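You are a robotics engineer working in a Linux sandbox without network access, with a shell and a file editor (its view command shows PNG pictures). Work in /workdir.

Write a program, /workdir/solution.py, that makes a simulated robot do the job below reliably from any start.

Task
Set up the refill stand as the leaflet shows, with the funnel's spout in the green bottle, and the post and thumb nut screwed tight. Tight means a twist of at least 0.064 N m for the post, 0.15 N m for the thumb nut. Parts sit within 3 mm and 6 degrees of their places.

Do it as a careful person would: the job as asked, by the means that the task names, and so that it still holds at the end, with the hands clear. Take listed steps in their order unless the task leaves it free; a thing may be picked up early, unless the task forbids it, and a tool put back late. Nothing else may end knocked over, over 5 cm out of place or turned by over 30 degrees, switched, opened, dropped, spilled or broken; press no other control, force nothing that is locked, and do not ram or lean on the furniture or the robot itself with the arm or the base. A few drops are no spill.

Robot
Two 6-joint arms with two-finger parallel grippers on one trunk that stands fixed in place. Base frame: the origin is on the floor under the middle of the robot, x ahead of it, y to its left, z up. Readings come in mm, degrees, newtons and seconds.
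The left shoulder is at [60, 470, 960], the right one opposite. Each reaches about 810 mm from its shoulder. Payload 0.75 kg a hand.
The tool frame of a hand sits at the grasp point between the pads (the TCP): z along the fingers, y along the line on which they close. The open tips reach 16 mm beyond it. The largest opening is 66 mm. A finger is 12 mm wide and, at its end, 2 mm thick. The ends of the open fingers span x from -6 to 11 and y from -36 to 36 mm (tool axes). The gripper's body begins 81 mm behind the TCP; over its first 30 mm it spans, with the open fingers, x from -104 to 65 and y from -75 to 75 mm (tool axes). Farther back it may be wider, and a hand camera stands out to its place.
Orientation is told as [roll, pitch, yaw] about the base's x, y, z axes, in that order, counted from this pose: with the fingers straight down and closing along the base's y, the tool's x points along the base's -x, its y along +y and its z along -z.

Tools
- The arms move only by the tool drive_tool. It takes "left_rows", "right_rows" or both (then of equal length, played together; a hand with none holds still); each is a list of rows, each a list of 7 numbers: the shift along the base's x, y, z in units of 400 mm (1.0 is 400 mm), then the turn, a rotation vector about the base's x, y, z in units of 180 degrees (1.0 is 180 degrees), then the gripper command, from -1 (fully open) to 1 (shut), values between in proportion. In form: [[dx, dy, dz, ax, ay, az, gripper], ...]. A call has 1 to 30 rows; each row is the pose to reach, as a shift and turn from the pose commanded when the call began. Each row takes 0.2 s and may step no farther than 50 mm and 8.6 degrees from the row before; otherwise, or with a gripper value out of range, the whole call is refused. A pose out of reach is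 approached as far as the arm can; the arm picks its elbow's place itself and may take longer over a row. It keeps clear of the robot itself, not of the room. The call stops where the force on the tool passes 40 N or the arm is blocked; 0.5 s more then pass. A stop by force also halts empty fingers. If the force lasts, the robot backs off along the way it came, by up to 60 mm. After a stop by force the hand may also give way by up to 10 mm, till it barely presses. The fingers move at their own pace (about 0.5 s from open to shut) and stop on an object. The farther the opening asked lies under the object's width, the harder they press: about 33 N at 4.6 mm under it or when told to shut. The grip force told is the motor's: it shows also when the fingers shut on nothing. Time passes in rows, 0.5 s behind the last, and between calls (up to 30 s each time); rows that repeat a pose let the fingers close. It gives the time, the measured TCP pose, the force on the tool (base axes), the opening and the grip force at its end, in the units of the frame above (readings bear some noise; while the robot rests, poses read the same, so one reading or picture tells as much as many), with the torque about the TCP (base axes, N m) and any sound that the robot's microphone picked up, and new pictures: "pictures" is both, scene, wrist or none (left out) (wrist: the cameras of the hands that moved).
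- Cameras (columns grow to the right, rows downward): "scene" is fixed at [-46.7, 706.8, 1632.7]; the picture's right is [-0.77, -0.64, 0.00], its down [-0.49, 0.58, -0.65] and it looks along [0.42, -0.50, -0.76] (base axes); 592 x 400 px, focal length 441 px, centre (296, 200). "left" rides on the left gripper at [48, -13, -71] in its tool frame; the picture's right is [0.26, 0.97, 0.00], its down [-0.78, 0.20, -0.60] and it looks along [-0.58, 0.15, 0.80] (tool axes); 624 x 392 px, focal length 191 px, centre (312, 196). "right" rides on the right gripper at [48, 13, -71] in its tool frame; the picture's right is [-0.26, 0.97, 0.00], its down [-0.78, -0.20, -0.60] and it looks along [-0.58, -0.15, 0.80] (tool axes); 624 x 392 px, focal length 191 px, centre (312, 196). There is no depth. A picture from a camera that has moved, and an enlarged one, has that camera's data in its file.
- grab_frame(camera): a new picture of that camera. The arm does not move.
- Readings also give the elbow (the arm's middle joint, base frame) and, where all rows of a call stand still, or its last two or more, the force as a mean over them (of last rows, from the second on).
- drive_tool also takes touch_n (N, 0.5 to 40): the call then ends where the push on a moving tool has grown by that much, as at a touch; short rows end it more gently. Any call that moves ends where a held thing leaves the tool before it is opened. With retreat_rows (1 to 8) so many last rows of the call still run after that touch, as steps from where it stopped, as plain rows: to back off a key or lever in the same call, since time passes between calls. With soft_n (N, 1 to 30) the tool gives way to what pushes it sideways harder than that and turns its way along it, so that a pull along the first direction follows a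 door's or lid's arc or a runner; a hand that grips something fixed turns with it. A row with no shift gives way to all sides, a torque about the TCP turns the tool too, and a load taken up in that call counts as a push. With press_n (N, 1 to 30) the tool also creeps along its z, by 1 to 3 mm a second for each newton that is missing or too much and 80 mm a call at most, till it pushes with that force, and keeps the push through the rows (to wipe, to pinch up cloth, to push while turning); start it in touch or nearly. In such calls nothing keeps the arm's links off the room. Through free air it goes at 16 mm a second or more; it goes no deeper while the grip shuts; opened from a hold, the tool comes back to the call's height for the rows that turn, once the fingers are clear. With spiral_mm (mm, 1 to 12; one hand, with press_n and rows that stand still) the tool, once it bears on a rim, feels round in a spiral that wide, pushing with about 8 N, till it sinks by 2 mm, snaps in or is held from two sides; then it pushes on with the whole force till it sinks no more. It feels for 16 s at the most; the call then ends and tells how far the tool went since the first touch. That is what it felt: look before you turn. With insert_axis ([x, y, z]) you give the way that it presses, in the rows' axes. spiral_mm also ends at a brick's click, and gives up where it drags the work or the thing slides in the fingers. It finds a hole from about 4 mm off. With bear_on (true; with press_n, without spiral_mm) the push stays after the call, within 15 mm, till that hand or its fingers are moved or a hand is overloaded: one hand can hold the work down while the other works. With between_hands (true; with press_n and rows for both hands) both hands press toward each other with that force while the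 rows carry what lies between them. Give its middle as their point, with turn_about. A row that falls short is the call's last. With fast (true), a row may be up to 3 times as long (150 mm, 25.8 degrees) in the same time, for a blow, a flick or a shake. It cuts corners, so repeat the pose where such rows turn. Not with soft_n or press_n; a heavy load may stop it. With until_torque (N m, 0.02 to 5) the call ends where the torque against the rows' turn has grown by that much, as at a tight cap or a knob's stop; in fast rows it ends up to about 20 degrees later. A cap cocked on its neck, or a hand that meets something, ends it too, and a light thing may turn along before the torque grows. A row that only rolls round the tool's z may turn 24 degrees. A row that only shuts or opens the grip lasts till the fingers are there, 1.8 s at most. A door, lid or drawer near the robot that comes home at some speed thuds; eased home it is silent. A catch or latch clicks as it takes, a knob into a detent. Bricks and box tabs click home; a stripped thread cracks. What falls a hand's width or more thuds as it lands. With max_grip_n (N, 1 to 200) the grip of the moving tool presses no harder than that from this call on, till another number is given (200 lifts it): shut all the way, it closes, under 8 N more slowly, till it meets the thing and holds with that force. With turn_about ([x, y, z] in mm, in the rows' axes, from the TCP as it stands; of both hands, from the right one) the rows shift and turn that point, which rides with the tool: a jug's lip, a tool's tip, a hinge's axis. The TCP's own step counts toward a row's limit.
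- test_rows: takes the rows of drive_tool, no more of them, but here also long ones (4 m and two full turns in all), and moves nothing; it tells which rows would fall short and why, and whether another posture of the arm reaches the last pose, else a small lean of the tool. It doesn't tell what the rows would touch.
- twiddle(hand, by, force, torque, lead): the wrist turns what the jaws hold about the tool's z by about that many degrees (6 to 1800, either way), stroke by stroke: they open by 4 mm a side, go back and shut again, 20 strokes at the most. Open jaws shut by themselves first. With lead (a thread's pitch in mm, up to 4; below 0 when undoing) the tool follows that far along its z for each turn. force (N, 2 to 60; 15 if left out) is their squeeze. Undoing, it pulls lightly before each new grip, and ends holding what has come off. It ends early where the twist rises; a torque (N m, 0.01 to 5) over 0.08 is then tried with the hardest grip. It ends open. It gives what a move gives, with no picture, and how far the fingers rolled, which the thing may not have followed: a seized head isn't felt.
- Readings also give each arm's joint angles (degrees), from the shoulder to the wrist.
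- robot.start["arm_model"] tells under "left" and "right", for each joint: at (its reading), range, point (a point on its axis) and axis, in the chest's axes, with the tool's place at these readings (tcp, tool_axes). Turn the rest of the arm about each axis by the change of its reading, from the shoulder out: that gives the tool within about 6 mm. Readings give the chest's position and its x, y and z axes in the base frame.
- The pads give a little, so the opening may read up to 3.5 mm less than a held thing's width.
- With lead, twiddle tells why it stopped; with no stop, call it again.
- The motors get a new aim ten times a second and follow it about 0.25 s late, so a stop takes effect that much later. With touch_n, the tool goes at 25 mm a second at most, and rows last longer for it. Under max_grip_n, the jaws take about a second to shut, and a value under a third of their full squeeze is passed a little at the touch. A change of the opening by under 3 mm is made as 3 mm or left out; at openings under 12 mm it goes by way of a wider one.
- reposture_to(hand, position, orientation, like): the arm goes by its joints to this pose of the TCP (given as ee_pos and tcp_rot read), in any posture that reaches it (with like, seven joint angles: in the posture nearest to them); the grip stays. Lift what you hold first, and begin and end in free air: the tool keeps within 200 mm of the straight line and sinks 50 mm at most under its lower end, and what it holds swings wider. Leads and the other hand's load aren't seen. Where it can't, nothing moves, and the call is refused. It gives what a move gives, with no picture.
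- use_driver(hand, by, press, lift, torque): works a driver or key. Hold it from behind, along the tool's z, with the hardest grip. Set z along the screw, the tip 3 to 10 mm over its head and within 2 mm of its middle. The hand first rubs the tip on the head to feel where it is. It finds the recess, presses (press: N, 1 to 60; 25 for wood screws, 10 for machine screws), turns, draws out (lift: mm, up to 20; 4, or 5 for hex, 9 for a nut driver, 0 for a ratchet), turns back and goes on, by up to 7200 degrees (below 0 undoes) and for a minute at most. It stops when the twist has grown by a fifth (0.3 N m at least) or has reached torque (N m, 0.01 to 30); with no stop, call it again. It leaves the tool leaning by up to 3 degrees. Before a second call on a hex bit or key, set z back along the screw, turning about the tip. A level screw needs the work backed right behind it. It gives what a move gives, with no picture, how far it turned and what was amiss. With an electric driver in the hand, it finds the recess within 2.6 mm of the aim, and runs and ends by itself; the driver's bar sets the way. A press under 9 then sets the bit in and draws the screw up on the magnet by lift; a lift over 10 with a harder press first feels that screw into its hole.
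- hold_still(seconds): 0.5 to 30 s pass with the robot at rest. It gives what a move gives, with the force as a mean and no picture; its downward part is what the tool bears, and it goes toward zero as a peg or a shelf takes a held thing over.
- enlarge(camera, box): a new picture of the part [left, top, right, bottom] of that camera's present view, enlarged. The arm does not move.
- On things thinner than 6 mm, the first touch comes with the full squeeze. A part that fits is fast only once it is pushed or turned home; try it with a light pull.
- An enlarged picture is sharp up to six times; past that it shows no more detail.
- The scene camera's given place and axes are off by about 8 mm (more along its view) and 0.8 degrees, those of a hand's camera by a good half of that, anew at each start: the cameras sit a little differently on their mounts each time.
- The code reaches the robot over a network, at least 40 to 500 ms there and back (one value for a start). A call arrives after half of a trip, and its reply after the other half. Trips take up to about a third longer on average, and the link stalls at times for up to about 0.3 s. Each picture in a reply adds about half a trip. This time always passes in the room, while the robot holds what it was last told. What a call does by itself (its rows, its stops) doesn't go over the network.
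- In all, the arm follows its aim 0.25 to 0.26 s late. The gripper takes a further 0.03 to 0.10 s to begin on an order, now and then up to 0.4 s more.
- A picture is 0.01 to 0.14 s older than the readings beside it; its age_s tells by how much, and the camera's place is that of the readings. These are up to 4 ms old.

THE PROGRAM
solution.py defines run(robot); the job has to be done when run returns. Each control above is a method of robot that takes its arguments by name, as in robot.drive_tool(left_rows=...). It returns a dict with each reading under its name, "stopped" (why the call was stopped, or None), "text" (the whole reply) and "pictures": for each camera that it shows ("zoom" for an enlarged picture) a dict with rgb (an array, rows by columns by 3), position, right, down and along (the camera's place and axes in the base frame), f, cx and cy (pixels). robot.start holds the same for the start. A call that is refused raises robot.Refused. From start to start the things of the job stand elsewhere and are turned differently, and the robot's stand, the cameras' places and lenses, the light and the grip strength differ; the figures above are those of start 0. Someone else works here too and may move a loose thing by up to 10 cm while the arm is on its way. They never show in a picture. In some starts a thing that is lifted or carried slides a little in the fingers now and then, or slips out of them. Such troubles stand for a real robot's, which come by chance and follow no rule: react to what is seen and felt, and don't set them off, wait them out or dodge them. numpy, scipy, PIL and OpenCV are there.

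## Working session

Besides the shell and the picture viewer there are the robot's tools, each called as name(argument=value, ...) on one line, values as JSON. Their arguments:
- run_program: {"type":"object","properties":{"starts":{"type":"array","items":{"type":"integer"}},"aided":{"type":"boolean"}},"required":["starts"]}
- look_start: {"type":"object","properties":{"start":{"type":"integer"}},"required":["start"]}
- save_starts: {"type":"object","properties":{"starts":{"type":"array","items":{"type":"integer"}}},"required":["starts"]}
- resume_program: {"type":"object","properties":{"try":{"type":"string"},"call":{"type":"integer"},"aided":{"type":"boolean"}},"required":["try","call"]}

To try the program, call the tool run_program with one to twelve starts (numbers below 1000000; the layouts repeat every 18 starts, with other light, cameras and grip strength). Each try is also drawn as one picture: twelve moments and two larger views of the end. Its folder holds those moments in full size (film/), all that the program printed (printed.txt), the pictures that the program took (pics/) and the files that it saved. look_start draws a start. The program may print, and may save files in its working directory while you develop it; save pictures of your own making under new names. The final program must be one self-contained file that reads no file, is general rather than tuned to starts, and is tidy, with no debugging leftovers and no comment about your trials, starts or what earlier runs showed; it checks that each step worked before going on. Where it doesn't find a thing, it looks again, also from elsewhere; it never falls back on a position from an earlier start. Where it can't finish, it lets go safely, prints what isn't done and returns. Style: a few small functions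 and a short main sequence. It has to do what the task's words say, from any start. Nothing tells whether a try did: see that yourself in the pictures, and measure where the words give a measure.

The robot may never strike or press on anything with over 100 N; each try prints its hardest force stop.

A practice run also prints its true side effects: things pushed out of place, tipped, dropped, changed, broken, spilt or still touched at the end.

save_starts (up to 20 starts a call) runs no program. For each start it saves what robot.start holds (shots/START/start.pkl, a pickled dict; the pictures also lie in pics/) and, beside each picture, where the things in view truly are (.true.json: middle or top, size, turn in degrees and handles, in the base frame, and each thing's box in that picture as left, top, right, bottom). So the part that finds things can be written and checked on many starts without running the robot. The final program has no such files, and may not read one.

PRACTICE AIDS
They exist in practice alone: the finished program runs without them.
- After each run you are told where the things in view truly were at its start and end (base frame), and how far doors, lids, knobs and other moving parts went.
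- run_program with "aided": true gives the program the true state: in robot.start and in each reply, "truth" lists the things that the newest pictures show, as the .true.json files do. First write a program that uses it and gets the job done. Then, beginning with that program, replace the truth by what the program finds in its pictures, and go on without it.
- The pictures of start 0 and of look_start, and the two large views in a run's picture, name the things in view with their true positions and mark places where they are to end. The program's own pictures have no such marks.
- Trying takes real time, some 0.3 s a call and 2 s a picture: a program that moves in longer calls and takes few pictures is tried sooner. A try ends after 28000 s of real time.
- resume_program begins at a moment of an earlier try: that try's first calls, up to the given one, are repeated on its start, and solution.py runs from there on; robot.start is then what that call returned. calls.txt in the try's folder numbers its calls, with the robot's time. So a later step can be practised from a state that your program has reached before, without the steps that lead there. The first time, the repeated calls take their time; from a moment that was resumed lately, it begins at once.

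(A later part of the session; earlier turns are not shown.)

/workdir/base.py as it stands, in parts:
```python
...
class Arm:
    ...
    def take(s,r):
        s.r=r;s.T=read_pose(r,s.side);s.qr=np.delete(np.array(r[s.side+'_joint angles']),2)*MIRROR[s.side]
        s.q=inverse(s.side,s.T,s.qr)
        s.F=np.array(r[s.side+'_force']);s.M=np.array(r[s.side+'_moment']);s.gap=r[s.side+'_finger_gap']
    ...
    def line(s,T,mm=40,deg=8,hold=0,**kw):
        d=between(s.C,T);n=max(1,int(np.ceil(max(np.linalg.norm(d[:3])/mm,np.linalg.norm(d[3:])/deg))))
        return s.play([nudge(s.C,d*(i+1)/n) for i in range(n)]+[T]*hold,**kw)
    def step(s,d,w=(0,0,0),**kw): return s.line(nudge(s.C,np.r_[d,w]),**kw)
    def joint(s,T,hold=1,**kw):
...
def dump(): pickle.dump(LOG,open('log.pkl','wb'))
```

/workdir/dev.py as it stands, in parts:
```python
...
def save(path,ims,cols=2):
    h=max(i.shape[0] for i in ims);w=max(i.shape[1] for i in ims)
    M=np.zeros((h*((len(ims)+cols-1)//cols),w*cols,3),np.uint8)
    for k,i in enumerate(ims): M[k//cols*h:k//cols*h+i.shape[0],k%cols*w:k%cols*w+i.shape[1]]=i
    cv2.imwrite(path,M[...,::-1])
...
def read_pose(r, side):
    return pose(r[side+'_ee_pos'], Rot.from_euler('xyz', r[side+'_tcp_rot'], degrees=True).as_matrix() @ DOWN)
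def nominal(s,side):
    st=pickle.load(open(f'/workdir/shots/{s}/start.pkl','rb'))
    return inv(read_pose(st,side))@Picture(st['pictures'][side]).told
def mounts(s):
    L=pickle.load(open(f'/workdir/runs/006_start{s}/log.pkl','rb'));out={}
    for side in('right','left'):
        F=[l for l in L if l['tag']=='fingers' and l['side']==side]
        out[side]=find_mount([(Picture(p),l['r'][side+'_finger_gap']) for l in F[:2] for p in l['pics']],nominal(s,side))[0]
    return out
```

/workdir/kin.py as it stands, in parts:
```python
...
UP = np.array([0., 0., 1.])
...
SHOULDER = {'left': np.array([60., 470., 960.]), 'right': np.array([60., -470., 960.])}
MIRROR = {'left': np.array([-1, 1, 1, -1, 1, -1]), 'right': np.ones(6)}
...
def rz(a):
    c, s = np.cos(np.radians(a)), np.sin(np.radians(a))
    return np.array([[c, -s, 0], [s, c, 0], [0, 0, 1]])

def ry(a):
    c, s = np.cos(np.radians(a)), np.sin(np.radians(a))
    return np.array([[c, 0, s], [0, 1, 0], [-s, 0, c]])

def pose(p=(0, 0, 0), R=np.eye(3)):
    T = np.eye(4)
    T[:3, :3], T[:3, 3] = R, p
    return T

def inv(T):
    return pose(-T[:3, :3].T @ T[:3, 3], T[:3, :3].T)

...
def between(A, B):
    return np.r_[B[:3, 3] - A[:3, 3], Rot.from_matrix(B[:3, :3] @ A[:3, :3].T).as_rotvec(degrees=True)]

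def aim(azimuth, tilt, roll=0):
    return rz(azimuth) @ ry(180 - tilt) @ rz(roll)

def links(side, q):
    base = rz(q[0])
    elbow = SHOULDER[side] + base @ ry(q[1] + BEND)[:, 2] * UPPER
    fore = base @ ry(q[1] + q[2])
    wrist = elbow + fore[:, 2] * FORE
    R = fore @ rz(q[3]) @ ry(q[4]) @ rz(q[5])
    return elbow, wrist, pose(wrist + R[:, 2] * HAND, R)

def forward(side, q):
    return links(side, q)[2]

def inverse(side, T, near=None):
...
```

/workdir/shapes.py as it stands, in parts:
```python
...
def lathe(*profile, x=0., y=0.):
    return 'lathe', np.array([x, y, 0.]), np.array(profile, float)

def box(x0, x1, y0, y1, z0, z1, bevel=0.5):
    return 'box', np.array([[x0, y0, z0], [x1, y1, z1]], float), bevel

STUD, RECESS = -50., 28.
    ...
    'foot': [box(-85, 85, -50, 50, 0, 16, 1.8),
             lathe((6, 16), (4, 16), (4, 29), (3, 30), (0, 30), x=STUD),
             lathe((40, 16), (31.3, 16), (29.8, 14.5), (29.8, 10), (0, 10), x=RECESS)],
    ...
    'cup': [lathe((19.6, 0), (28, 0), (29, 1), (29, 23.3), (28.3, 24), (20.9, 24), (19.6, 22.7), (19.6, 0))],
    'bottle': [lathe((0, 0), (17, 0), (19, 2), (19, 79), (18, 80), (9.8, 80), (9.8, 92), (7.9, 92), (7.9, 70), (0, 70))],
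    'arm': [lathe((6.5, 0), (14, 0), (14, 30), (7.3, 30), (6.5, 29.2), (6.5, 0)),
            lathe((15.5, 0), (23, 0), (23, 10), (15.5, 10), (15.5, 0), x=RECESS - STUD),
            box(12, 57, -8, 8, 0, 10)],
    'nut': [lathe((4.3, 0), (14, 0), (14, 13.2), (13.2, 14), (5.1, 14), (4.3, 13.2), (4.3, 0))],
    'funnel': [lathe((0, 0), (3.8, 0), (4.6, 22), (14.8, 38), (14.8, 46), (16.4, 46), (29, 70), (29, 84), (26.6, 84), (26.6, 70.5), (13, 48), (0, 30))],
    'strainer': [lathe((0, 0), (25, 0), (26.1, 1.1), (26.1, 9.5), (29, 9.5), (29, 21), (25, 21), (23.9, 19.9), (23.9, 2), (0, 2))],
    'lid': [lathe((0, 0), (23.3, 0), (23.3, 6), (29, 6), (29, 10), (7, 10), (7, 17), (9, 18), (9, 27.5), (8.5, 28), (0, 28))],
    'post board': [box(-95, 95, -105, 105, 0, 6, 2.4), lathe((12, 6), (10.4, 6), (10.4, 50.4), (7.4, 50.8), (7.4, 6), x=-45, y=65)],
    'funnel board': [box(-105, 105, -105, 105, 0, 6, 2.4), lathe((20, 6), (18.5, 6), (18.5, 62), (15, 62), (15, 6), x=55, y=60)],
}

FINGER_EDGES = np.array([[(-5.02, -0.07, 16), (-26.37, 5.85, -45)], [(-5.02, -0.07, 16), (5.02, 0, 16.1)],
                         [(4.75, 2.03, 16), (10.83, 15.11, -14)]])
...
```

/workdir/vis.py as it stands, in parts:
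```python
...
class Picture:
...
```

View /workdir/v/a.png

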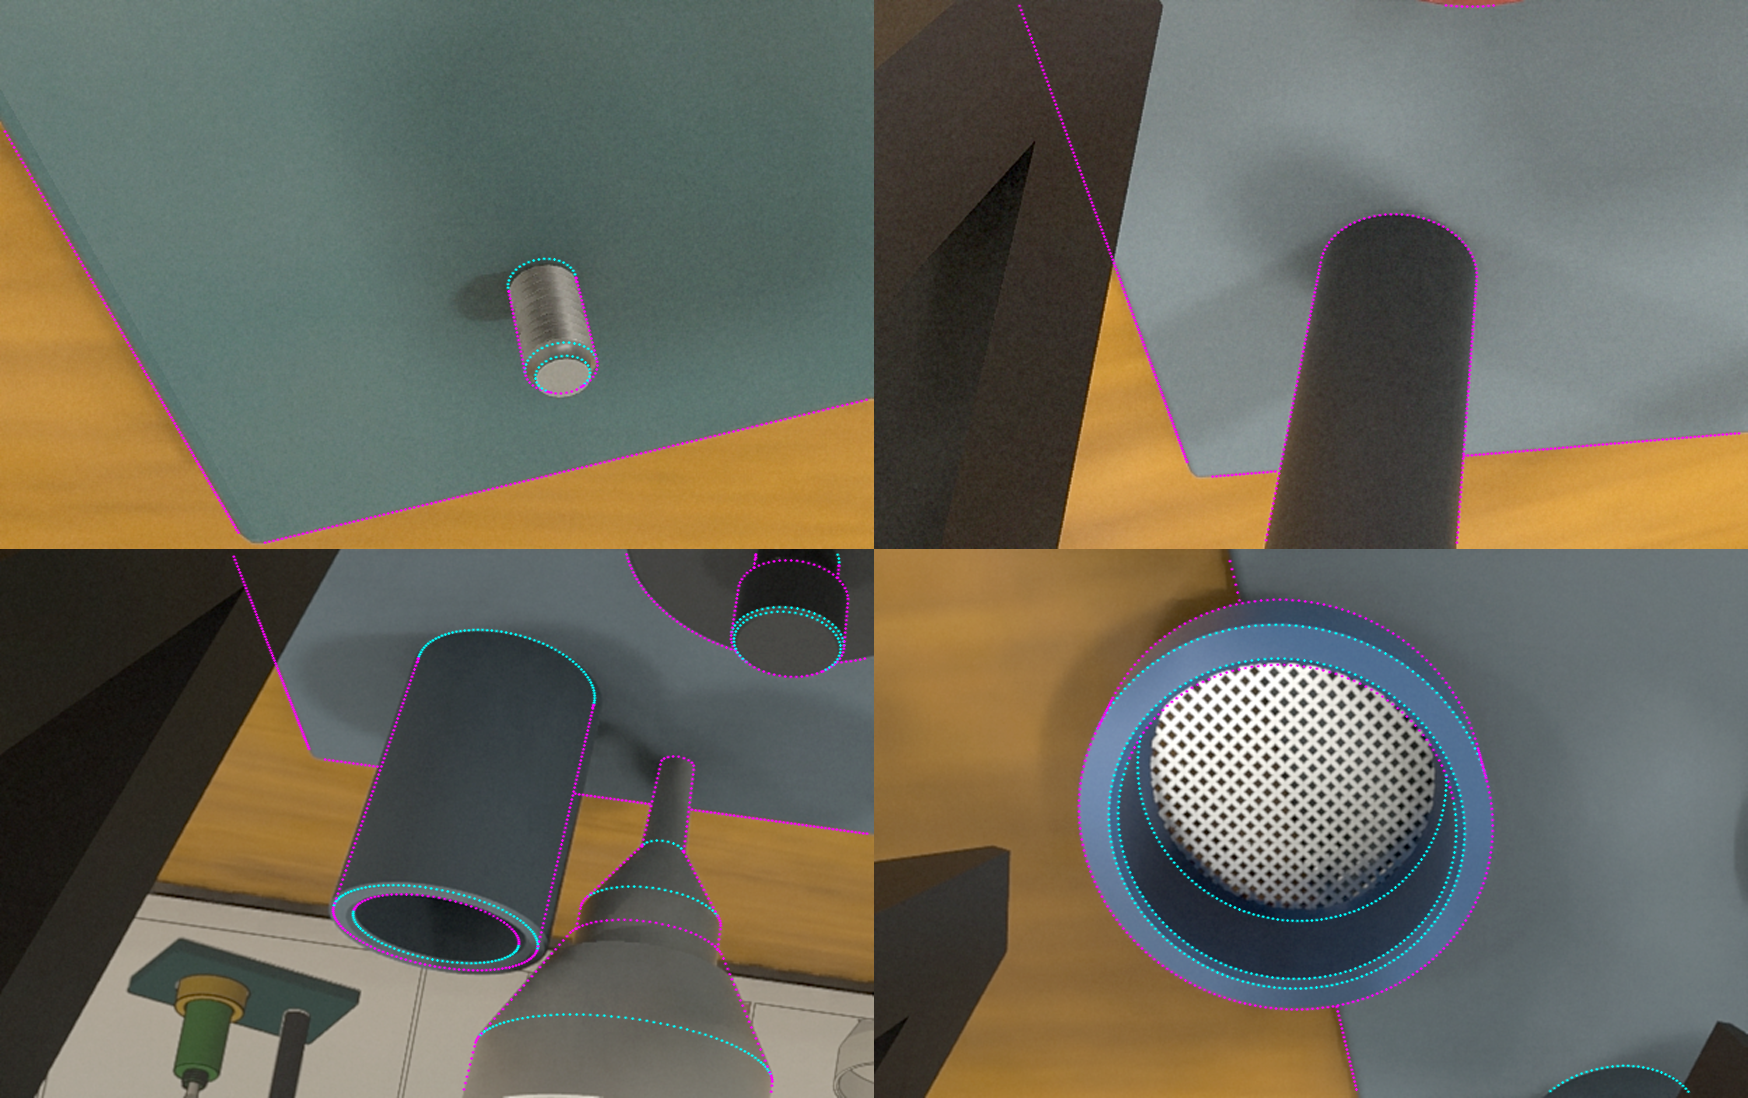

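```bash
cd /workdir && python3 - <<'E'
s=open('shapes.py').read()
s=s.replace("lathe((20, 6), (18.5, 6), (18.5, 62), (15, 62), (15, 6), x=55, y=60)","lathe((22, 6), (20, 6), (20, 61), (19, 62), (17, 62), (15.5, 60.5), (15.5, 6), x=55, y=60)")
s=s.replace("box(12, 57, -8, 8, 0, 10)","box(12, 57, -8, 8, 0, 11.3)")
s=s.replace("lathe((6.5, 0), (14, 0), (14, 30), (7.3, 30), (6.5, 29.2), (6.5, 0))","lathe((6.4, 0), (13.3, 0), (14, 0.7), (14, 29.4), (13.4, 30), (6.4, 29.5), (6.4, 0))")
s=s.replace("(19, 79), (18, 80), (9.8, 80), (9.8, 92), (7.9, 92)","(19, 78.5), (18.6, 79.9), (9.7, 80.2), (9.7, 92), (7.9, 91.7)")
s=s.replace("(23.9, 19.9), (23.9, 2), (0, 2))","(23.9, 19.9), (23.9, 2), (22, 2), (22, 1), (0, 1))")
s=s.replace("(16.4, 46), (29, 70), (29, 84), (26.6, 84), (26.6, 70.5)","(16.8, 46), (29, 70), (29, 84), (26.6, 83.5), (26.6, 70.3)")
s=s.replace("lathe((6, 16), (4, 16), (4, 29), (3, 30), (0, 30), x=STUD)","lathe((6, 16.5), (3.9, 16.5), (3.9, 29.3), (3, 30.3), (0, 30.3), x=STUD)")
open('shapes.py','w').write(s)
E
python3 t7.py "funnel board" strainer arm; time python3 t6.py | tail -30
```

```text
foot [0.05 0.08 0.16] 0.79; sleeve [-0.15 -0.42  0.11] 0.83; arm [ 0.42 -0.57 -0.04] 0.81; cup [-0.31 -0.13  0.02] 0.84; bottle [-0.08 -0.39  0.04] 0.77; strainer [ 0.04  0.44 -0.56] 0.76; lid [-0.49 -0.02 -0.05] 0.59; post [ 0.04  0.28 -0.01] 0.73; nut [ 0.12  0.12 -0.  ] 0.8; funnel board [0.78 0.51 0.42] 0.71; post board [-0.04 -0.6  -0.45] 0.84; funnel [0.04 0.12 0.03] 0.66; 
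arm[4][13.4 30. ] 0.42->0.78 d=[ 0.6 -0.7] | arm[5][ 6.4 29.5] 0.72->0.82 d=[-0.1 -0.1] | arm[101][23.  0.] 0.45->0.70 d=[ 0.2 -0.3] | arm[103][15.5 10. ] 0.60->0.75 d=[0.1 0.3] | arm[200] 0.59->0.78 d=[ 0.1 -0.3] | funnel board[3] 0.48->0.57 d=[-0.4  0. ] | funnel board[101][20.  6.] 0.19->0.52 d=[-0.3  0.2] | funnel board[102][20. 61.] 0.31->0.48 d=[-0.1  0.3] | funnel board[102.5][20. 61.] 0.37->0.71 d=[0.4 0. ] | funnel board[103][19. 62.] 0.15->0.51 d=[ 1.2 -0.4] | funnel board[104][17. 62.] 0.22->0.55 d=[-1.8 -0.9] | funnel board[105][15.5 60.5] 0.37->0.57 d=[-0.2  0.5] | strainer[4][29.   9.5] 0.24->0.34 d=[0.  0.4] | strainer[6][25. 21.] 0.30->0.61 d=[-1.2 -1.1] | strainer[9][22.  2.] 0.10->0.35 d=[-0.1 -0.8] | r step [-4.   -6.6  -1.08  0.48  3.18 -2.35] 0.79 518 [ 0.38 -0.13 -0.07  0.06 -0.03  0.04]
r pose [-4.03 -6.42  0.82 -0.15  2.82 -2.17] 0.8 388 [ 0.11  0.11 -0.07  0.04  0.02 -0.01]
r pose [-0.52 -3.14 -2.62  1.48  2.65 -3.06] 0.81 303 [-0.38  0.76 -0.31 -0.04  0.05 -0.08]
r step [-0.35 -3.2  -2.74  1.5   2.66 -3.1 ] 0.8 303 [-0.68  0.72 -0.19 -0.03  0.1   0.03]
r pose [-3.21 -7.61 -4.18  0.97  3.01 -2.95] 0.79 582 [ 0.17 -0.35 -0.08  0.01 -0.02 -0.04]
r step [-0.33 -1.84 -1.03  1.29  2.38 -3.01] 0.8 312 [-0.41  0.53 -0.12  0.01  0.14 -0.01]
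l pose [ 1.71 -1.37 -2.25  2.06 -3.81  2.89] 0.75 346 [-1.46 -0.27  0.07 -0.08  0.11 -0.03]
l pose [-2.19 -2.39 -1.13  2.9  -4.29  3.88] 0.73 470 [ 0.03 -0.16 -0.27 -0.05 -0.06  0.02]
l step [-2.56 -2.41 -1.37  2.93 -4.41  3.8 ] 0.72 459 [-0.06 -0.03 -0.13 -0.08 -0.06 -0.03]
l pose [-2.27 -5.2  -1.57  2.54 -4.64  3.46] 0.75 352 [-0.07  0.62 -0.31  0.03 -0.05 -0.  ]
l step [ 5.21  5.13  1.75  4.01 -3.86  2.46] 0.71 531 [-1.16 -0.16 -0.24 -0.1   0.11 -0.01]
l pose [  2.3  -10.87   6.55   1.34  -4.04   0.98] 0.71 239 [-0.01  1.68  0.2   0.16 -0.04  0.08]
l pose [-3.96 -7.92 -1.85  1.51 -5.19  3.05] 0.73 377 [ 0.59  0.61 -0.07  0.03 -0.1  -0.03]
l step [-3.8  -7.82 -1.77  1.49 -5.27  3.07] 0.73 373 [ 0.18  0.56 -0.15  0.   -0.09 -0.03]
l pose [ 0.05 -0.66 -2.01  2.17 -3.76  2.54] 0.74 442 [-0.98 -0.45 -0.04 -0.01  0.03 -0.08]
l step [-1.5  -0.42 -1.73  2.85 -4.38  4.1 ] 0.75 372 [-1.11 -0.38 -0.36 -0.08  0.03  0.03]
l pose [ 1.68  1.35 -5.22  3.07 -3.13  2.9 ] 0.72 484 [-1.4  -0.78 -0.02 -0.05  0.1  -0.08]
l step [-3.3  -8.1   5.64 -0.29 -5.47  1.56] 0.71 235 [ 0.33  0.21  0.23  0.03 -0.01 -0.07]
foot [ 0.4   0.32 -0.09  0.05  0.04  0.14] 0.75
sleeve [-0.4  -1.35 -0.03 -0.03 -0.04 -0.07] 0.81
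arm [ 0.52 -1.28  0.04 -0.1   0.02 -0.33] 0.78
cup [-0.2   0.89  0.01  0.    0.   -0.  ] 0.81
bottle [ 0.13  0.4  -0.05  0.01 -0.06 -0.3 ] 0.7
funnel [-0.03  1.13  0.03  0.01 -0.03  0.01] 0.67
strainer [ 0.59  1.09  0.02 -0.   -0.01 -0.  ] 0.73
lid [-0.35  0.62 -0.08  0.   -0.    0.  ] 0.64
post [-0.02 -0.29 -0.05  0.01 -0.03 -0.  ] 0.68
nut [-0.22 -0.37 -0.04 -0.    0.   -0.02] 0.7
post board [-0.19 -1.17  0.11 -0.02 -0.02 -0.51] 0.83
funnel board [ 0.31  1.47  0.14 -0.07  0.1   0.37] 0.77
real	2m27.205s
user	2m23.458s
sys	0m7.159s
```

```bash
cd /workdir && cat > t10.py <<'E'
from dev import *
def twists(side,q):
    base=rz(q[0]);elbow,wrist,T=links(side,q);fore=base@ry(q[1]+q[2]);p=T[:3,3]
    ax=[UP,base[:,1],base[:,1],fore[:,2],(fore@rz(q[3]))[:,1],T[:3,2]];at=[SHOULDER[side]]*2+[elbow]+[wrist]*3
    return np.array([np.r_[np.radians(np.cross(a,p-o)),a] for a,o in zip(ax,at)]).T,ax,at,elbow,wrist,T
def basis(side,q,kinds):
    J,ax,at,elbow,wrist,T=twists(side,q);p=T[:3,3];B=[]
    if 'j' in kinds: B.append(J)
    if 'g' in kinds:
        ms=[(SHOULDER[side]+elbow)/2,(elbow+wrist)/2,wrist+T[:3,2]*80];m=[.8,.8,.9]
        tq=[sum(mm*np.cross(c-o,-UP)@a for c,mm in list(zip(ms,m))[k:])/500 for a,o,k in zip(ax,at,[0,0,1,2,2,2])]
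        B.append((J*tq)[:,1:5])
    if 's' in kinds: B+= [J*np.sin(np.radians(q)),J*np.cos(np.radians(q))]
    if 'l' in kinds: B+= [J*np.radians(q-[0,0,90,0,90,0])]
    if 'b' in kinds: B+=[np.eye(6)[:,:3],np.array([np.r_[np.radians(np.cross(a,p-SHOULDER[side])),a] for a in np.eye(3)[:2]]).T]
    if 't' in kinds: B+=[np.r_[T[:3,:3],np.zeros((3,3))],np.r_[np.zeros((3,3)),T[:3,:3]][:,:2]]
    if 'w' in kinds: B+=[np.eye(6)[:,3:]]
    return np.hstack(B)
if __name__=='__main__':
 for kinds in ('j','jg','jgt','jgb','jgbt','jgl','jgs','jgw','jglbt'):
  print(kinds)
  for s in (0,7,12):
    D=pickle.load(open(f'cal{s}.pkl','rb'))
    for side in ('right','left'):
        d=[x for x in D if x[0]==side];A=[];y=[];W=[]
        for _,tag,read,true,r,C,sg in d:
            q=inverse(side,read,np.delete(r[side+'_joint angles'],2)*MIRROR[side])
            A.append(basis(side,q,kinds));y.append(between(read,true));W.append(1/np.hypot(sg,[.5,.5,.5,.1,.1,.1]))
        A=np.vstack(A);y=np.concatenate(y);W=np.concatenate(W)
        x=least_squares(lambda x:np.r_[(A@x-y)*W,x/10],np.zeros(A.shape[1]),loss='soft_l1').x
        res=(A@x-y).reshape(-1,6)
        print(' ',s,side[0],len(d),np.median(np.abs(res),0)*1.48,x if kinds in('jg','jgbt','jgw') else '')
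E
python3 t10.py
```

```text
j
  0 r 50 [3.43 3.58 2.59 0.26 0.21 0.05] 
  0 l 49 [3.95 3.84 1.69 0.11 0.18 0.06] 
  7 r 50 [4.34 3.14 2.34 0.23 0.16 0.11] 
  7 l 49 [3.98 4.63 1.79 0.17 0.23 0.07] 
  12 r 50 [3.53 2.95 0.87 0.45 0.26 0.06] 
  12 l 49 [3.8  3.79 1.55 0.13 0.22 0.08] 
jg
  0 r 50 [3.07 2.76 1.8  0.2  0.16 0.07] [-0.54 -1.57  0.66  2.02 -1.31  0.57  0.36  0.48  8.15 -2.5 ]
  0 l 49 [4.18 3.41 1.12 0.25 0.23 0.06] [ 0.03 -2.38  2.16 -1.77 -2.63 -1.26  0.5   0.03  3.72  0.97]
  7 r 50 [4.57 2.43 1.83 0.27 0.21 0.1 ] [-1.73 -1.67  1.5   4.29 -0.94 -7.46  0.28 -0.33  6.03 -1.73]
  7 l 49 [4.05 4.37 1.07 0.16 0.29 0.07] [ 0.92 -1.85  0.05 -3.03 -1.04 -3.48  0.43  2.19  2.39 -3.15]
  12 r 50 [3.44 2.2  0.79 0.18 0.2  0.08] [-1.19 -0.2  -4.17  2.27  1.75  1.04  0.12  5.16  9.4  -6.76]
  12 l 49 [3.23 3.09 0.9  0.24 0.18 0.09] [-2.27 -0.89 -1.49  5.26 -1.17 -5.13  0.46  2.57  4.24  0.85]
jgt
  0 r 50 [0.88 0.58 1.45 0.12 0.17 0.07] 
  0 l 49 [1.25 1.25 1.43 0.2  0.23 0.05] 
  7 r 50 [1.44 1.48 1.35 0.16 0.28 0.09] 
  7 l 49 [1.97 0.49 0.89 0.12 0.22 0.04] 
  12 r 50 [1.66 0.82 0.66 0.16 0.24 0.06] 
  12 l 49 [1.18 0.82 0.67 0.15 0.18 0.07] 
jgb
  0 r 50 [2.27 2.48 0.69 0.09 0.19 0.05] 
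  0 l 49 [0.97 1.87 0.65 0.05 0.08 0.04] 
  7 r 50 [2.38 2.5  0.7  0.14 0.12 0.09] 
  7 l 49 [0.94 2.06 0.68 0.11 0.16 0.07] 
  12 r 50 [2.02 1.66 0.78 0.24 0.19 0.05] 
  12 l 49 [1.61 2.22 0.65 0.14 0.22 0.04] 
jgbt
  0 r 50 [0.53 0.55 0.47 0.08 0.13 0.04] [-0.44  0.47  0.02  1.59 -1.58  0.72 -0.15 -0.37  3.08  2.45 -6.79 -3.61  5.14  0.36  0.28  3.04 -0.43  2.31 -0.09  0.18]
  0 l 49 [0.49 0.38 0.59 0.04 0.12 0.04] [  0.57   0.73  -1.31  -1.66  -2.28  -0.71  -0.1    1.32   1.03  -0.5  -10.47   3.34   2.76  -0.27  -0.05   2.7    0.34  -0.18   0.02   0.03]
  7 r 50 [0.69 0.49 0.59 0.11 0.14 0.1 ] [-1.21  1.19 -0.3   4.01 -0.83 -6.9  -0.24 -0.47  3.58  2.91 -5.89 -7.06  4.05  0.53 -0.28  3.78 -0.19  2.14 -0.12 -0.01]
  7 l 49 [0.68 0.44 0.36 0.07 0.14 0.05] [ 0.83  0.77 -2.34 -2.97 -0.64 -3.56 -0.07  2.94 -1.   -5.1  -3.24  5.56  0.13 -0.39 -0.3   3.   -0.96 -1.71  0.06 -0.07]
  12 r 50 [0.53 0.48 0.56 0.08 0.14 0.06] [-0.57  1.45  0.58  2.39  1.44  1.7  -0.29 -1.26  2.95  2.15  3.07 -5.88  3.99  0.35 -0.68  3.    0.58  2.68 -0.12  0.29]
  12 l 49 [0.74 0.53 0.36 0.09 0.15 0.03] [-1.61  0.36 -1.46  4.92 -0.74 -4.49  0.03  0.95  0.36  0.73 -4.4  -2.23 -1.91  0.25 -0.23  4.03  0.58 -0.65 -0.03  0.16]
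jgl
  0 r 50 [1.86 1.34 1.12 0.24 0.14 0.17] 
  0 l 49 [1.98 2.33 1.11 0.19 0.36 0.19] 
  7 r 50 [3.15 1.54 1.51 0.19 0.13 0.17] 
  7 l 49 [1.66 3.74 1.29 0.16 0.27 0.14] 
  12 r 50 [3.2  2.42 0.94 0.26 0.23 0.09] 
  12 l 49 [2.43 2.78 0.98 0.2  0.17 0.1 ] 
jgs
  0 r 50 [1.74 1.52 1.02 0.21 0.14 0.12] 
  0 l 49 [1.48 2.14 1.28 0.17 0.28 0.14] 
  7 r 50 [2.78 1.42 1.59 0.19 0.14 0.14] 
  7 l 49 [1.47 3.17 1.37 0.15 0.25 0.15] 
  12 r 50 [3.09 1.46 0.89 0.22 0.17 0.07] 
  12 l 49 [2.29 3.31 1.14 0.18 0.17 0.07] 
jgw
  0 r 50 [2.74 2.87 1.69 0.17 0.16 0.07] [-0.22 -1.72 -0.18  1.3  -1.49  0.46  0.42  1.65  8.28  1.1   0.5   0.6  -0.46]
  0 l 49 [2.86 3.17 0.87 0.15 0.17 0.11] [-0.18 -2.05  2.34 -1.4  -2.01 -0.55  0.42 -0.53  5.3  -0.75 -0.77 -0.14  0.89]
  7 r 50 [4.04 2.18 1.72 0.25 0.27 0.09] [-1.42 -1.24  1.32  3.74 -0.3  -7.24  0.16 -0.58  6.38  0.97  0.82 -0.12 -0.1 ]
  7 l 49 [3.03 4.28 0.83 0.12 0.16 0.09] [ 0.74 -1.37 -1.38 -2.66 -0.21 -3.35  0.3   3.55  2.28 -8.05 -0.83 -0.27  0.27]
  12 r 50 [3.55 2.58 0.76 0.18 0.15 0.09] [-1.11 -0.03 -3.74  1.99  1.77  1.83  0.04  4.48  6.19 -1.68  0.18  0.14  0.7 ]
  12 l 49 [2.37 3.44 0.75 0.15 0.17 0.04] [-2.23 -0.52 -1.04  5.   -0.71 -4.52  0.34  1.64  6.5  -0.4  -0.15 -0.52  0.58]
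jglbt
  0 r 50 [0.61 0.57 0.51 0.08 0.14 0.04] 
  0 l 49 [0.53 0.4  0.44 0.06 0.11 0.03] 
  7 r 50 [0.56 0.47 0.61 0.08 0.16 0.08] 
  7 l 49 [0.66 0.41 0.42 0.07 0.14 0.05] 
  12 r 50 [0.59 0.52 0.57 0.07 0.13 0.05] 
  12 l 49 [0.69 0.43 0.4  0.1  0.15 0.03] 
```

```bash
cd /workdir && python3 - <<'E'
from dev import *
for side in ('right','left'):
    for s in range(0,18,2):
        N=nominal(s,side);print(side,s,N[:3,3],Rot.from_matrix(N[:3,:3]).as_rotvec(degrees=True), end=' ')
        if s in (0,12): print(between(N,mounts(s)[side]),end='')
        print()
L=pickle.load(open('runs/006_start12/log.pkl','rb'))
for l in L[:16]:
    if l['cam']=='scene': continue
    side=l['side'];T=read_pose(l['r'],side);N=inv(T)@Picture(l['pics'][0]).told
    print(l['tag'],side,between(nominal(12,side),N),between(l['C'],T),l['pics'][0].get('age_s'))
E
```

```text
right 0 [ 47.75  12.   -70.62] [-25.69 -33.36 100.83] [-4.61  2.51  0.74 -0.08 -0.06  0.13]
right 2 [ 48.42  13.05 -70.53] [-25.77 -33.31 100.72] 
right 4 [ 48.52  13.03 -70.65] [-25.68 -33.26 100.87] 
right 6 [ 48.49  12.95 -70.71] [-25.67 -33.17 100.94] 
right 8 [ 48.36  13.51 -70.4 ] [-25.71 -33.48 100.71] 
right 10 [ 48.07  12.98 -70.37] [-25.7  -33.35 100.85] 
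right 12 [ 47.67  13.25 -70.51] [-25.66 -33.28 100.81] [-1.35 -2.    0.46  0.14  0.02 -0.09]
right 14 [ 48.77  12.61 -70.44] [-25.55 -33.38 100.78] 
right 16 [ 47.66  13.11 -70.41] [-25.65 -33.28 100.75] 
left 0 [ 47.22 -12.18 -72.19] [-31.2  -23.99  72.55] [ 1.64  0.25  0.99  0.33 -0.09 -0.55]
left 2 [ 48.3  -13.34 -71.82] [-31.21 -23.88  72.36] 
left 4 [ 48.76 -13.05 -71.97] [-31.11 -23.81  72.43] 
left 6 [ 48.15 -13.37 -71.76] [-31.18 -23.85  72.55] 
left 8 [ 48.78 -12.83 -71.7 ] [-31.19 -24.06  72.38] 
left 10 [ 49.03 -13.01 -72.05] [-31.11 -23.94  72.49] 
left 12 [ 48.66 -12.25 -72.06] [-31.16 -23.85  72.43] [-1.66  2.48  5.77  0.09  0.13 -0.19]
left 14 [ 48.18 -13.59 -71.75] [-31.06 -23.95  72.48] 
left 16 [ 48.71 -11.87 -71.77] [-31.16 -23.93  72.44] 
pose right [-0.11 -1.12 -0.18 -0.01 -0.12 -0.06] [-4.16 -3.02  2.21  0.02  1.77 -0.37] 0.076
pose right [-0.59 -0.95  0.04  0.07 -0.08  0.04] [-0.23 -3.1  -0.19 -0.05  1.43  0.37] 0.085
pose right [-0.12 -0.57  0.04  0.04 -0.15  0.01] [ 1.36 -0.61 -2.02 -0.25  2.42 -0.2 ] 0.071
pose right [ 0.55 -0.11 -0.35 -0.02  0.03  0.  ] [ 1.37  0.37  0.98 -0.75 -0.01 -0.29] 0.087
pose right [ 0.25  0.42 -0.01 -0.01 -0.05 -0.05] [ 0.86 -0.63 -1.01 -0.07 -0.17 -0.08] 0.096
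pose right [-0.   -0.84  0.28  0.07 -0.14 -0.06] [ 2.23  1.42 -2.98 -0.92  2.02 -0.08] 0.088
step right [ 0.11 -1.01  0.38  0.01 -0.15 -0.04] [ 1.73  1.12 -6.48 -1.1   2.15  0.15] 0.071
step right [ 0.07 -0.78  0.32  0.06 -0.16  0.  ] [ 1.93  1.42 -1.28 -0.88  1.93  0.21] 0.067
step right [ 0.06 -1.25  0.04  0.04 -0.09 -0.01] [ 0.53  0.02  1.72 -0.34  1.54  0.22] 0.083
step right [ 0.28 -1.14  0.04 -0.01 -0.16  0.01] [ 2.93  2.12 -1.58 -0.88  1.93  0.21] 0.09
pose right [ 0.02  0.04 -0.05 -0.04 -0.06  0.01] [-2.08  2.2  -0.36  0.2   0.02  0.5 ] 0.08
pose right [ 0.24 -1.16  0.19  0.05 -0.17 -0.06] [ 0.34  1.47 -6.01 -1.2   2.7  -0.13] 0.072
pose right [ 0.6  -0.78 -0.2   0.01 -0.13 -0.01] [ 2.49  3.14 -0.19 -0.87  1.81  0.15] 0.07
pose right [ 0.39 -1.1  -0.19  0.07 -0.16  0.  ] [ 0.28 -2.37 -2.59 -1.22  1.77 -0.03] 0.077
```

```bash
cd /workdir && cat > t11.py <<'E'
from t10 import *
for ref in ('cam','tcp','joints'):
 for kinds in ('jgb','jgbt'):
  print(ref,kinds)
  for s in (0,7,12):
    D=pickle.load(open(f'cal{s}.pkl','rb'))
    for side in ('right','left'):
        d=[x for x in D if x[0]==side];A=[];y=[];W=[];dd=[]
        for _,tag,read,true,r,C,sg in d:
            qr=np.delete(r[side+'_joint angles'],2)*MIRROR[side]
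            read={'cam':read,'tcp':read_pose(r,side),'joints':forward(side,qr)}[ref]
            q=inverse(side,read,qr);dd.append(between(forward(side,qr),read_pose(r,side)))
            A.append(basis(side,q,kinds));y.append(between(read,true));W.append(1/np.hypot(sg,[.5,.5,.5,.1,.1,.1]))
        A=np.vstack(A);y=np.concatenate(y);W=np.concatenate(W)
        x=least_squares(lambda x:np.r_[(A@x-y)*W,x/10],np.zeros(A.shape[1]),loss='soft_l1').x
        res=(A@x-y).reshape(-1,6)
        print(' ',s,side[0],np.median(np.abs(res),0)*1.48,x[10:] if kinds=='jgbt' else (np.mean(dd,0),np.std(dd,0)) if ref=='joints' else '')
E
python3 t11.py
```

```text
cam jgb
  0 r [2.27 2.48 0.69 0.09 0.19 0.05] 
  0 l [0.97 1.87 0.65 0.05 0.08 0.04] 
  7 r [2.38 2.5  0.7  0.14 0.12 0.09] 
  7 l [0.94 2.06 0.68 0.11 0.16 0.07] 
  12 r [2.02 1.66 0.78 0.24 0.19 0.05] 
  12 l [1.61 2.22 0.65 0.14 0.22 0.04] 
cam jgbt
  0 r [0.53 0.55 0.47 0.08 0.13 0.04] [-6.79 -3.61  5.14  0.36  0.28  3.04 -0.43  2.31 -0.09  0.18]
  0 l [0.49 0.38 0.59 0.04 0.12 0.04] [-10.47   3.34   2.76  -0.27  -0.05   2.7    0.34  -0.18   0.02   0.03]
  7 r [0.69 0.49 0.59 0.11 0.14 0.1 ] [-5.89 -7.06  4.05  0.53 -0.28  3.78 -0.19  2.14 -0.12 -0.01]
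  7 l [0.68 0.44 0.36 0.07 0.14 0.05] [-3.24  5.56  0.13 -0.39 -0.3   3.   -0.96 -1.71  0.06 -0.07]
  12 r [0.53 0.48 0.56 0.08 0.14 0.06] [ 3.07 -5.88  3.99  0.35 -0.68  3.    0.58  2.68 -0.12  0.29]
  12 l [0.74 0.53 0.36 0.09 0.15 0.03] [-4.4  -2.23 -1.91  0.25 -0.23  4.03  0.58 -0.65 -0.03  0.16]
tcp jgb
  0 r [1.81 2.61 0.8  0.11 0.21 0.05] 
  0 l [0.86 2.32 0.66 0.07 0.1  0.06] 
  7 r [2.39 2.38 0.71 0.15 0.08 0.08] 
  7 l [1.12 2.42 0.65 0.1  0.16 0.07] 
  12 r [2.22 1.55 0.69 0.17 0.17 0.06] 
  12 l [1.23 2.16 0.51 0.1  0.17 0.05] 
tcp jgbt
  0 r [0.5  0.58 0.53 0.1  0.14 0.05] [-6.69 -4.02  5.19  0.4   0.27  3.37  0.29  2.34 -0.07  0.18]
  0 l [0.5  0.31 0.62 0.08 0.13 0.05] [-9.3   3.56  3.91 -0.26 -0.03  3.59 -0.27  1.13  0.07  0.05]
  7 r [0.64 0.54 0.67 0.13 0.14 0.12] [-6.27 -7.16  3.23  0.57 -0.35  3.47 -0.09  2.   -0.04  0.1 ]
  7 l [0.67 0.44 0.49 0.09 0.15 0.08] [-3.    4.76  0.86 -0.38 -0.37  3.61 -0.22 -1.05  0.06  0.01]
  12 r [0.42 0.54 0.51 0.09 0.13 0.06] [ 3.34 -5.25  3.91  0.34 -0.63  3.31  0.03  2.26 -0.08  0.22]
  12 l [0.73 0.46 0.31 0.1  0.16 0.05] [-5.19 -1.72 -0.54  0.24 -0.23  3.34  0.03  0.59  0.03  0.07]
joints jgb
  0 r [1.86 2.39 0.77 0.14 0.18 0.07] (array([-0.01, -0.  ,  0.05,  0.01, -0.01, -0.04]), array([0.2 , 0.2 , 0.33, 0.04, 0.06, 0.05]))
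  0 l [1.02 2.   0.89 0.08 0.09 0.07] (array([ 0.03, -0.03, -0.02, -0.02, -0.01,  0.05]), array([0.25, 0.23, 0.28, 0.05, 0.06, 0.05]))
  7 r [2.76 2.32 0.85 0.14 0.12 0.09] (array([-0.04,  0.07,  0.1 ,  0.02, -0.01, -0.03]), array([0.19, 0.19, 0.25, 0.06, 0.05, 0.05]))
  7 l [1.16 2.54 0.7  0.09 0.17 0.08] (array([ 0.05,  0.07,  0.04, -0.01, -0.02,  0.06]), array([0.25, 0.26, 0.32, 0.05, 0.06, 0.05]))
  12 r [2.   1.5  0.77 0.16 0.15 0.06] (array([ 0.04, -0.02,  0.04,  0.01, -0.01, -0.05]), array([0.23, 0.2 , 0.28, 0.06, 0.06, 0.05]))
  12 l [1.14 1.72 0.6  0.1  0.2  0.05] (array([ 0.  , -0.01,  0.08, -0.01, -0.03,  0.05]), array([0.24, 0.27, 0.23, 0.05, 0.06, 0.05]))
joints jgbt
  0 r [0.48 0.56 0.63 0.11 0.16 0.05] [-6.67 -3.97  4.85  0.44  0.26  3.33  0.29  2.11 -0.07  0.16]
  0 l [0.54 0.36 0.77 0.08 0.12 0.05] [-9.27  3.58  3.78 -0.23 -0.04  3.47 -0.32  1.17  0.1  -0.01]
  7 r [0.57 0.66 0.6  0.09 0.15 0.1 ] [-6.24 -6.75  3.63  0.67 -0.37  3.5  -0.13  2.15 -0.04  0.07]
  7 l [0.76 0.59 0.79 0.09 0.1  0.08] [-2.76  4.81  0.69 -0.37 -0.36  3.57 -0.21 -1.05  0.06 -0.05]
  12 r [0.51 0.5  0.62 0.09 0.14 0.08] [ 3.02 -5.19  3.6   0.41 -0.56  3.16  0.03  2.21 -0.08  0.18]
  12 l [0.58 0.48 0.46 0.09 0.16 0.05] [-5.04 -1.7  -0.85  0.31 -0.21  3.24 -0.02  0.12  0.02  0.02]
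```

```bash
cd /workdir
python3 - <<'E'
s=open('/workdir/shapes.py').read()
a=s.index("FINGER_EDGES")
s=s[:a]+'''FINGER_EDGES = np.array([[(-1.6, -0.07, 16), (-23, 5.85, -45)], [(-1.6, -0.07, 16), (8.4, 0, 16.1)],
                         [(8.15, 2.03, 16), (14.2, 15.11, -14)]])
FINGER_HULLS = [np.array([(-2, 0, 16), (8.5, 0, 16), (8.5, 2, 16), (-23.5, 5.8, -46), (15.5, 17, -18), (17.5, 5, -46),
                          (-17, 5, -70), (17.5, 5, -62)]),
                np.array([(15.5, 16, -16), (17.5, 30, -24), (18.5, 38, -32), (18.5, 39, -42), (18.5, 30, -62),
                          (17.5, 5, -62), (-17, 5, -70), (-17, 35, -38)])]
'''
open('/workdir/shapes.py','w').write(s)
E
cat > exp.py <<'E'
def run(robot):
    A=[Arm(robot,'right'),Arm(robot,'left')]
    D=[]
    for a,sg in zip(A,(-1,1)):
        a.step([0,0,60])
        for p,t in (([380,sg*120,960],0),([330,sg*330,900],15)):
            a.joint(pose(p,aim(-sg*40,t)))
            q0=inverse(a.side,a.C,a.qr);rec=[]
            for k in list(np.arange(1,7)*.3)+list(1.8-np.arange(1,13)*.3)+list(-1.8+np.arange(1,10)*.3)+[1.,1.1,1.2,1.3,1.4,-1,1,-1.5,1.5]:
                q=q0+k*np.array([.6,1,-1,1,1,1])
                a.line(forward(a.side,q));rec.append(np.r_[k,q-q0,a.q-q0,a.F,a.M,a.r['time']])
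            for i in range(2):
                a.take(robot.hold_still(seconds=1.5));rec.append(np.r_[k,q-q0,a.q-q0,a.F,a.M,a.r['time']])
            D.append((a.side,q0,np.array(rec)))
        a.joint(pose([200,sg*450,1100],aim(0,0)))
    pickle.dump(D,open('fr.pkl','wb'))
E
cat kin.py base.py exp.py > solution.py
```

```text
(no output)
```

run_program(starts=[0,7], aided=true)

```text
start 0: the program ran to its end; ended at 178 s after 160 calls; force stops 0; side effects: none; picture: runs/008_start0/film.png
truly, at the start (base frame, mm): stand foot middle [476.0, -77.0, 765.0], turned -34.0 degrees; spacer sleeve middle [511.0, -396.0, 815.0], turned -101.0 degrees; ring arm middle [440.0, -267.0, 771.0], turned -13.0 degrees; bottle cup middle [358.0, 284.0, 767.0], turned 124.0 degrees; refill bottle middle [444.0, 252.0, 802.0], turned 10.0 degrees; funnel middle [495.0, 86.0, 798.0], turned 38.0 degrees; strainer middle [523.0, 261.0, 766.0], turned 59.0 degrees; funnel lid middle [364.0, 83.0, 770.0], turned -75.0 degrees; post middle [531.0, -298.0, 839.0], turned -101.0 degrees; thumb nut middle [350.0, -367.0, 763.0], turned 123.0 degrees; post board middle [458.0, -330.0, 775.0], turned -101.0 degrees
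truly, at the end (base frame, mm): stand foot middle [476.0, -77.0, 765.0], turned -34.0 degrees; spacer sleeve middle [511.0, -396.0, 815.0], turned -101.0 degrees; ring arm middle [440.0, -267.0, 771.0], turned -13.0 degrees; bottle cup middle [358.0, 284.0, 767.0], turned 124.0 degrees; funnel middle [495.0, 86.0, 798.0], turned 38.0 degrees; strainer middle [523.0, 261.0, 766.0], turned 59.0 degrees; funnel lid middle [364.0, 83.0, 770.0], turned -75.0 degrees; post middle [531.0, -298.0, 839.0], turned -101.0 degrees; thumb nut middle [350.0, -367.0, 763.0], turned 123.0 degrees

start 7: the program ran to its end; ended at 154 s after 160 calls; force stops 0; side effects: none; picture: runs/008_start7/film.png
truly, at the start (base frame, mm): stand foot middle [491.0, -38.0, 765.0], turned 31.0 degrees; spacer sleeve middle [558.0, -328.0, 815.0], turned -89.0 degrees; ring arm middle [456.0, -349.0, 771.0], turned -172.0 degrees; bottle cup middle [433.0, 317.0, 768.0], turned 169.0 degrees; refill bottle middle [512.0, 332.0, 802.0], turned 34.0 degrees; funnel middle [561.0, 135.0, 798.0], turned -158.0 degrees; strainer middle [403.0, 114.0, 765.0], turned 91.0 degrees; funnel lid middle [481.0, 231.0, 770.0], turned -86.0 degrees; post middle [556.0, -228.0, 839.0], turned -89.0 degrees; thumb nut middle [392.0, -178.0, 762.0], turned 5.0 degrees; post board middle [492.0, -274.0, 775.0], turned -89.0 degrees; funnel board middle [485.0, 231.0, 781.0], turned -86.0 degrees; crumpled wet wipe middle [744.0, -176.0, 762.0], its own corners [[678.0, -137.0, 778.0], [710.0, -213.0, 753.0], [780.0, -230.0, 770.0], [769.0, -133.0, 753.0]], 54% lying open
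truly, at the end (base frame, mm): stand foot middle [491.0, -38.0, 765.0], turned 31.0 degrees; spacer sleeve middle [558.0, -328.0, 815.0], turned -89.0 degrees; ring arm middle [456.0, -349.0, 771.0], turned -172.0 degrees; bottle cup middle [433.0, 317.0, 768.0], turned 169.0 degrees; refill bottle middle [512.0, 332.0, 802.0], turned 34.0 degrees; funnel middle [561.0, 135.0, 798.0], turned -158.0 degrees; strainer middle [403.0, 114.0, 765.0], turned 91.0 degrees; funnel lid middle [481.0, 231.0, 770.0], turned -86.0 degrees; post middle [556.0, -228.0, 839.0], turned -89.0 degrees; thumb nut middle [392.0, -178.0, 762.0], turned 5.0 degrees
```

```bash
cd /workdir && python3 - <<'E'
from dev import *
ims=[]
for s in (0,7):
  for side,q0,R in pickle.load(open(f'runs/008_start{s}/fr.pkl','rb')):
    if s==7 and side=='left': continue
    for j in range(6):
        im=np.full((200,220,3),255,np.uint8);P=np.c_[110+R[:,1+j]*45,100-(R[:,7+j]-R[:,7+j].mean())*45]
        cv2.line(im,(20,190),(200,10),(220,220,220))
        cv2.polylines(im,[(P*16).astype(np.int32)],False,(0,0,255),1,cv2.LINE_AA,4)
        for p in P: cv2.circle(im,tuple((p*16).astype(int).tolist()),24,(255,0,0),-1,cv2.LINE_AA,4)
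        up=(R[:,1+j]-R[:,7+j])[[5,26]].mean();dn=(R[:,1+j]-R[:,7+j])[17]
        cv2.putText(im,f'{s}{side[0]} J{j+1} b{abs(up-dn)/2:.2f} m{(up+dn)/2:.2f}',(3,12),0,.42,(0,0,0));ims.append(im)
    print(s,side,q0,R[-3:,7:13].ravel()[6:]-R[-3:,7:13].ravel()[:-6],'F up',R[5,13:19],'dn',R[17,13:19])
save('v/a.png',ims,6)
E
```

```text
0 right [47.56 24.41 74.94 -0.   80.65  7.56] [ 0.02  0.05 -0.2   0.2   0.12 -0.01 -0.03  0.03 -0.05  0.1   0.01 -0.05] F up [-1.6  -3.   -0.5   0.03 -0.09  0.  ] dn [ 3.9   4.   -0.2  -0.01  0.07 -0.01]
0 right [ 24.86  -9.61 134.77   5.97  40.5  -19.19] [ 0.03  0.13 -0.11  0.05  0.09  0.09 -0.01 -0.02 -0.03  0.04 -0.04 -0.04] F up [-2.1  -1.1  -0.1  -0.02 -0.11 -0.01] dn [ 2.5   1.8  -1.    0.01  0.    0.03]
0 left [-47.56  24.41  74.94   0.    80.65  -7.56] [ 0.02  0.07 -0.2  -0.    0.12  0.02  0.01  0.05 -0.04  0.   -0.01  0.01] F up [-2.6   2.5   0.1  -0.04 -0.02  0.03] dn [ 3.8  -3.    0.6   0.06  0.02  0.03]
0 left [-24.86  -9.61 134.77  -5.97  40.5   19.19] [ 0.01  0.08 -0.12  0.11  0.02  0.02  0.02  0.04 -0.11  0.    0.07  0.01] F up [-2.6   1.4  -1.2  -0.06 -0.09  0.  ] dn [ 2.5  -1.3  -0.6   0.03  0.11  0.02]
7 right [47.56 24.41 74.94 -0.   80.65  7.56] [ 0.02  0.05 -0.12  0.2   0.03  0.2  -0.04  0.01 -0.04  0.1   0.01 -0.06] F up [-3.8  -3.9  -1.6   0.05 -0.08 -0.01] dn [ 4.1   4.    0.6  -0.08  0.1   0.  ]
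7 right [ 24.86  -9.61 134.77   5.97  40.5  -19.19] [-0.03  0.06 -0.15  0.07  0.1   0.13  0.03  0.07 -0.08 -0.01 -0.    0.04] F up [-2.4  -2.   -0.1   0.01 -0.11  0.01] dn [ 3.4   1.4   0.6  -0.01  0.14  0.01]
```

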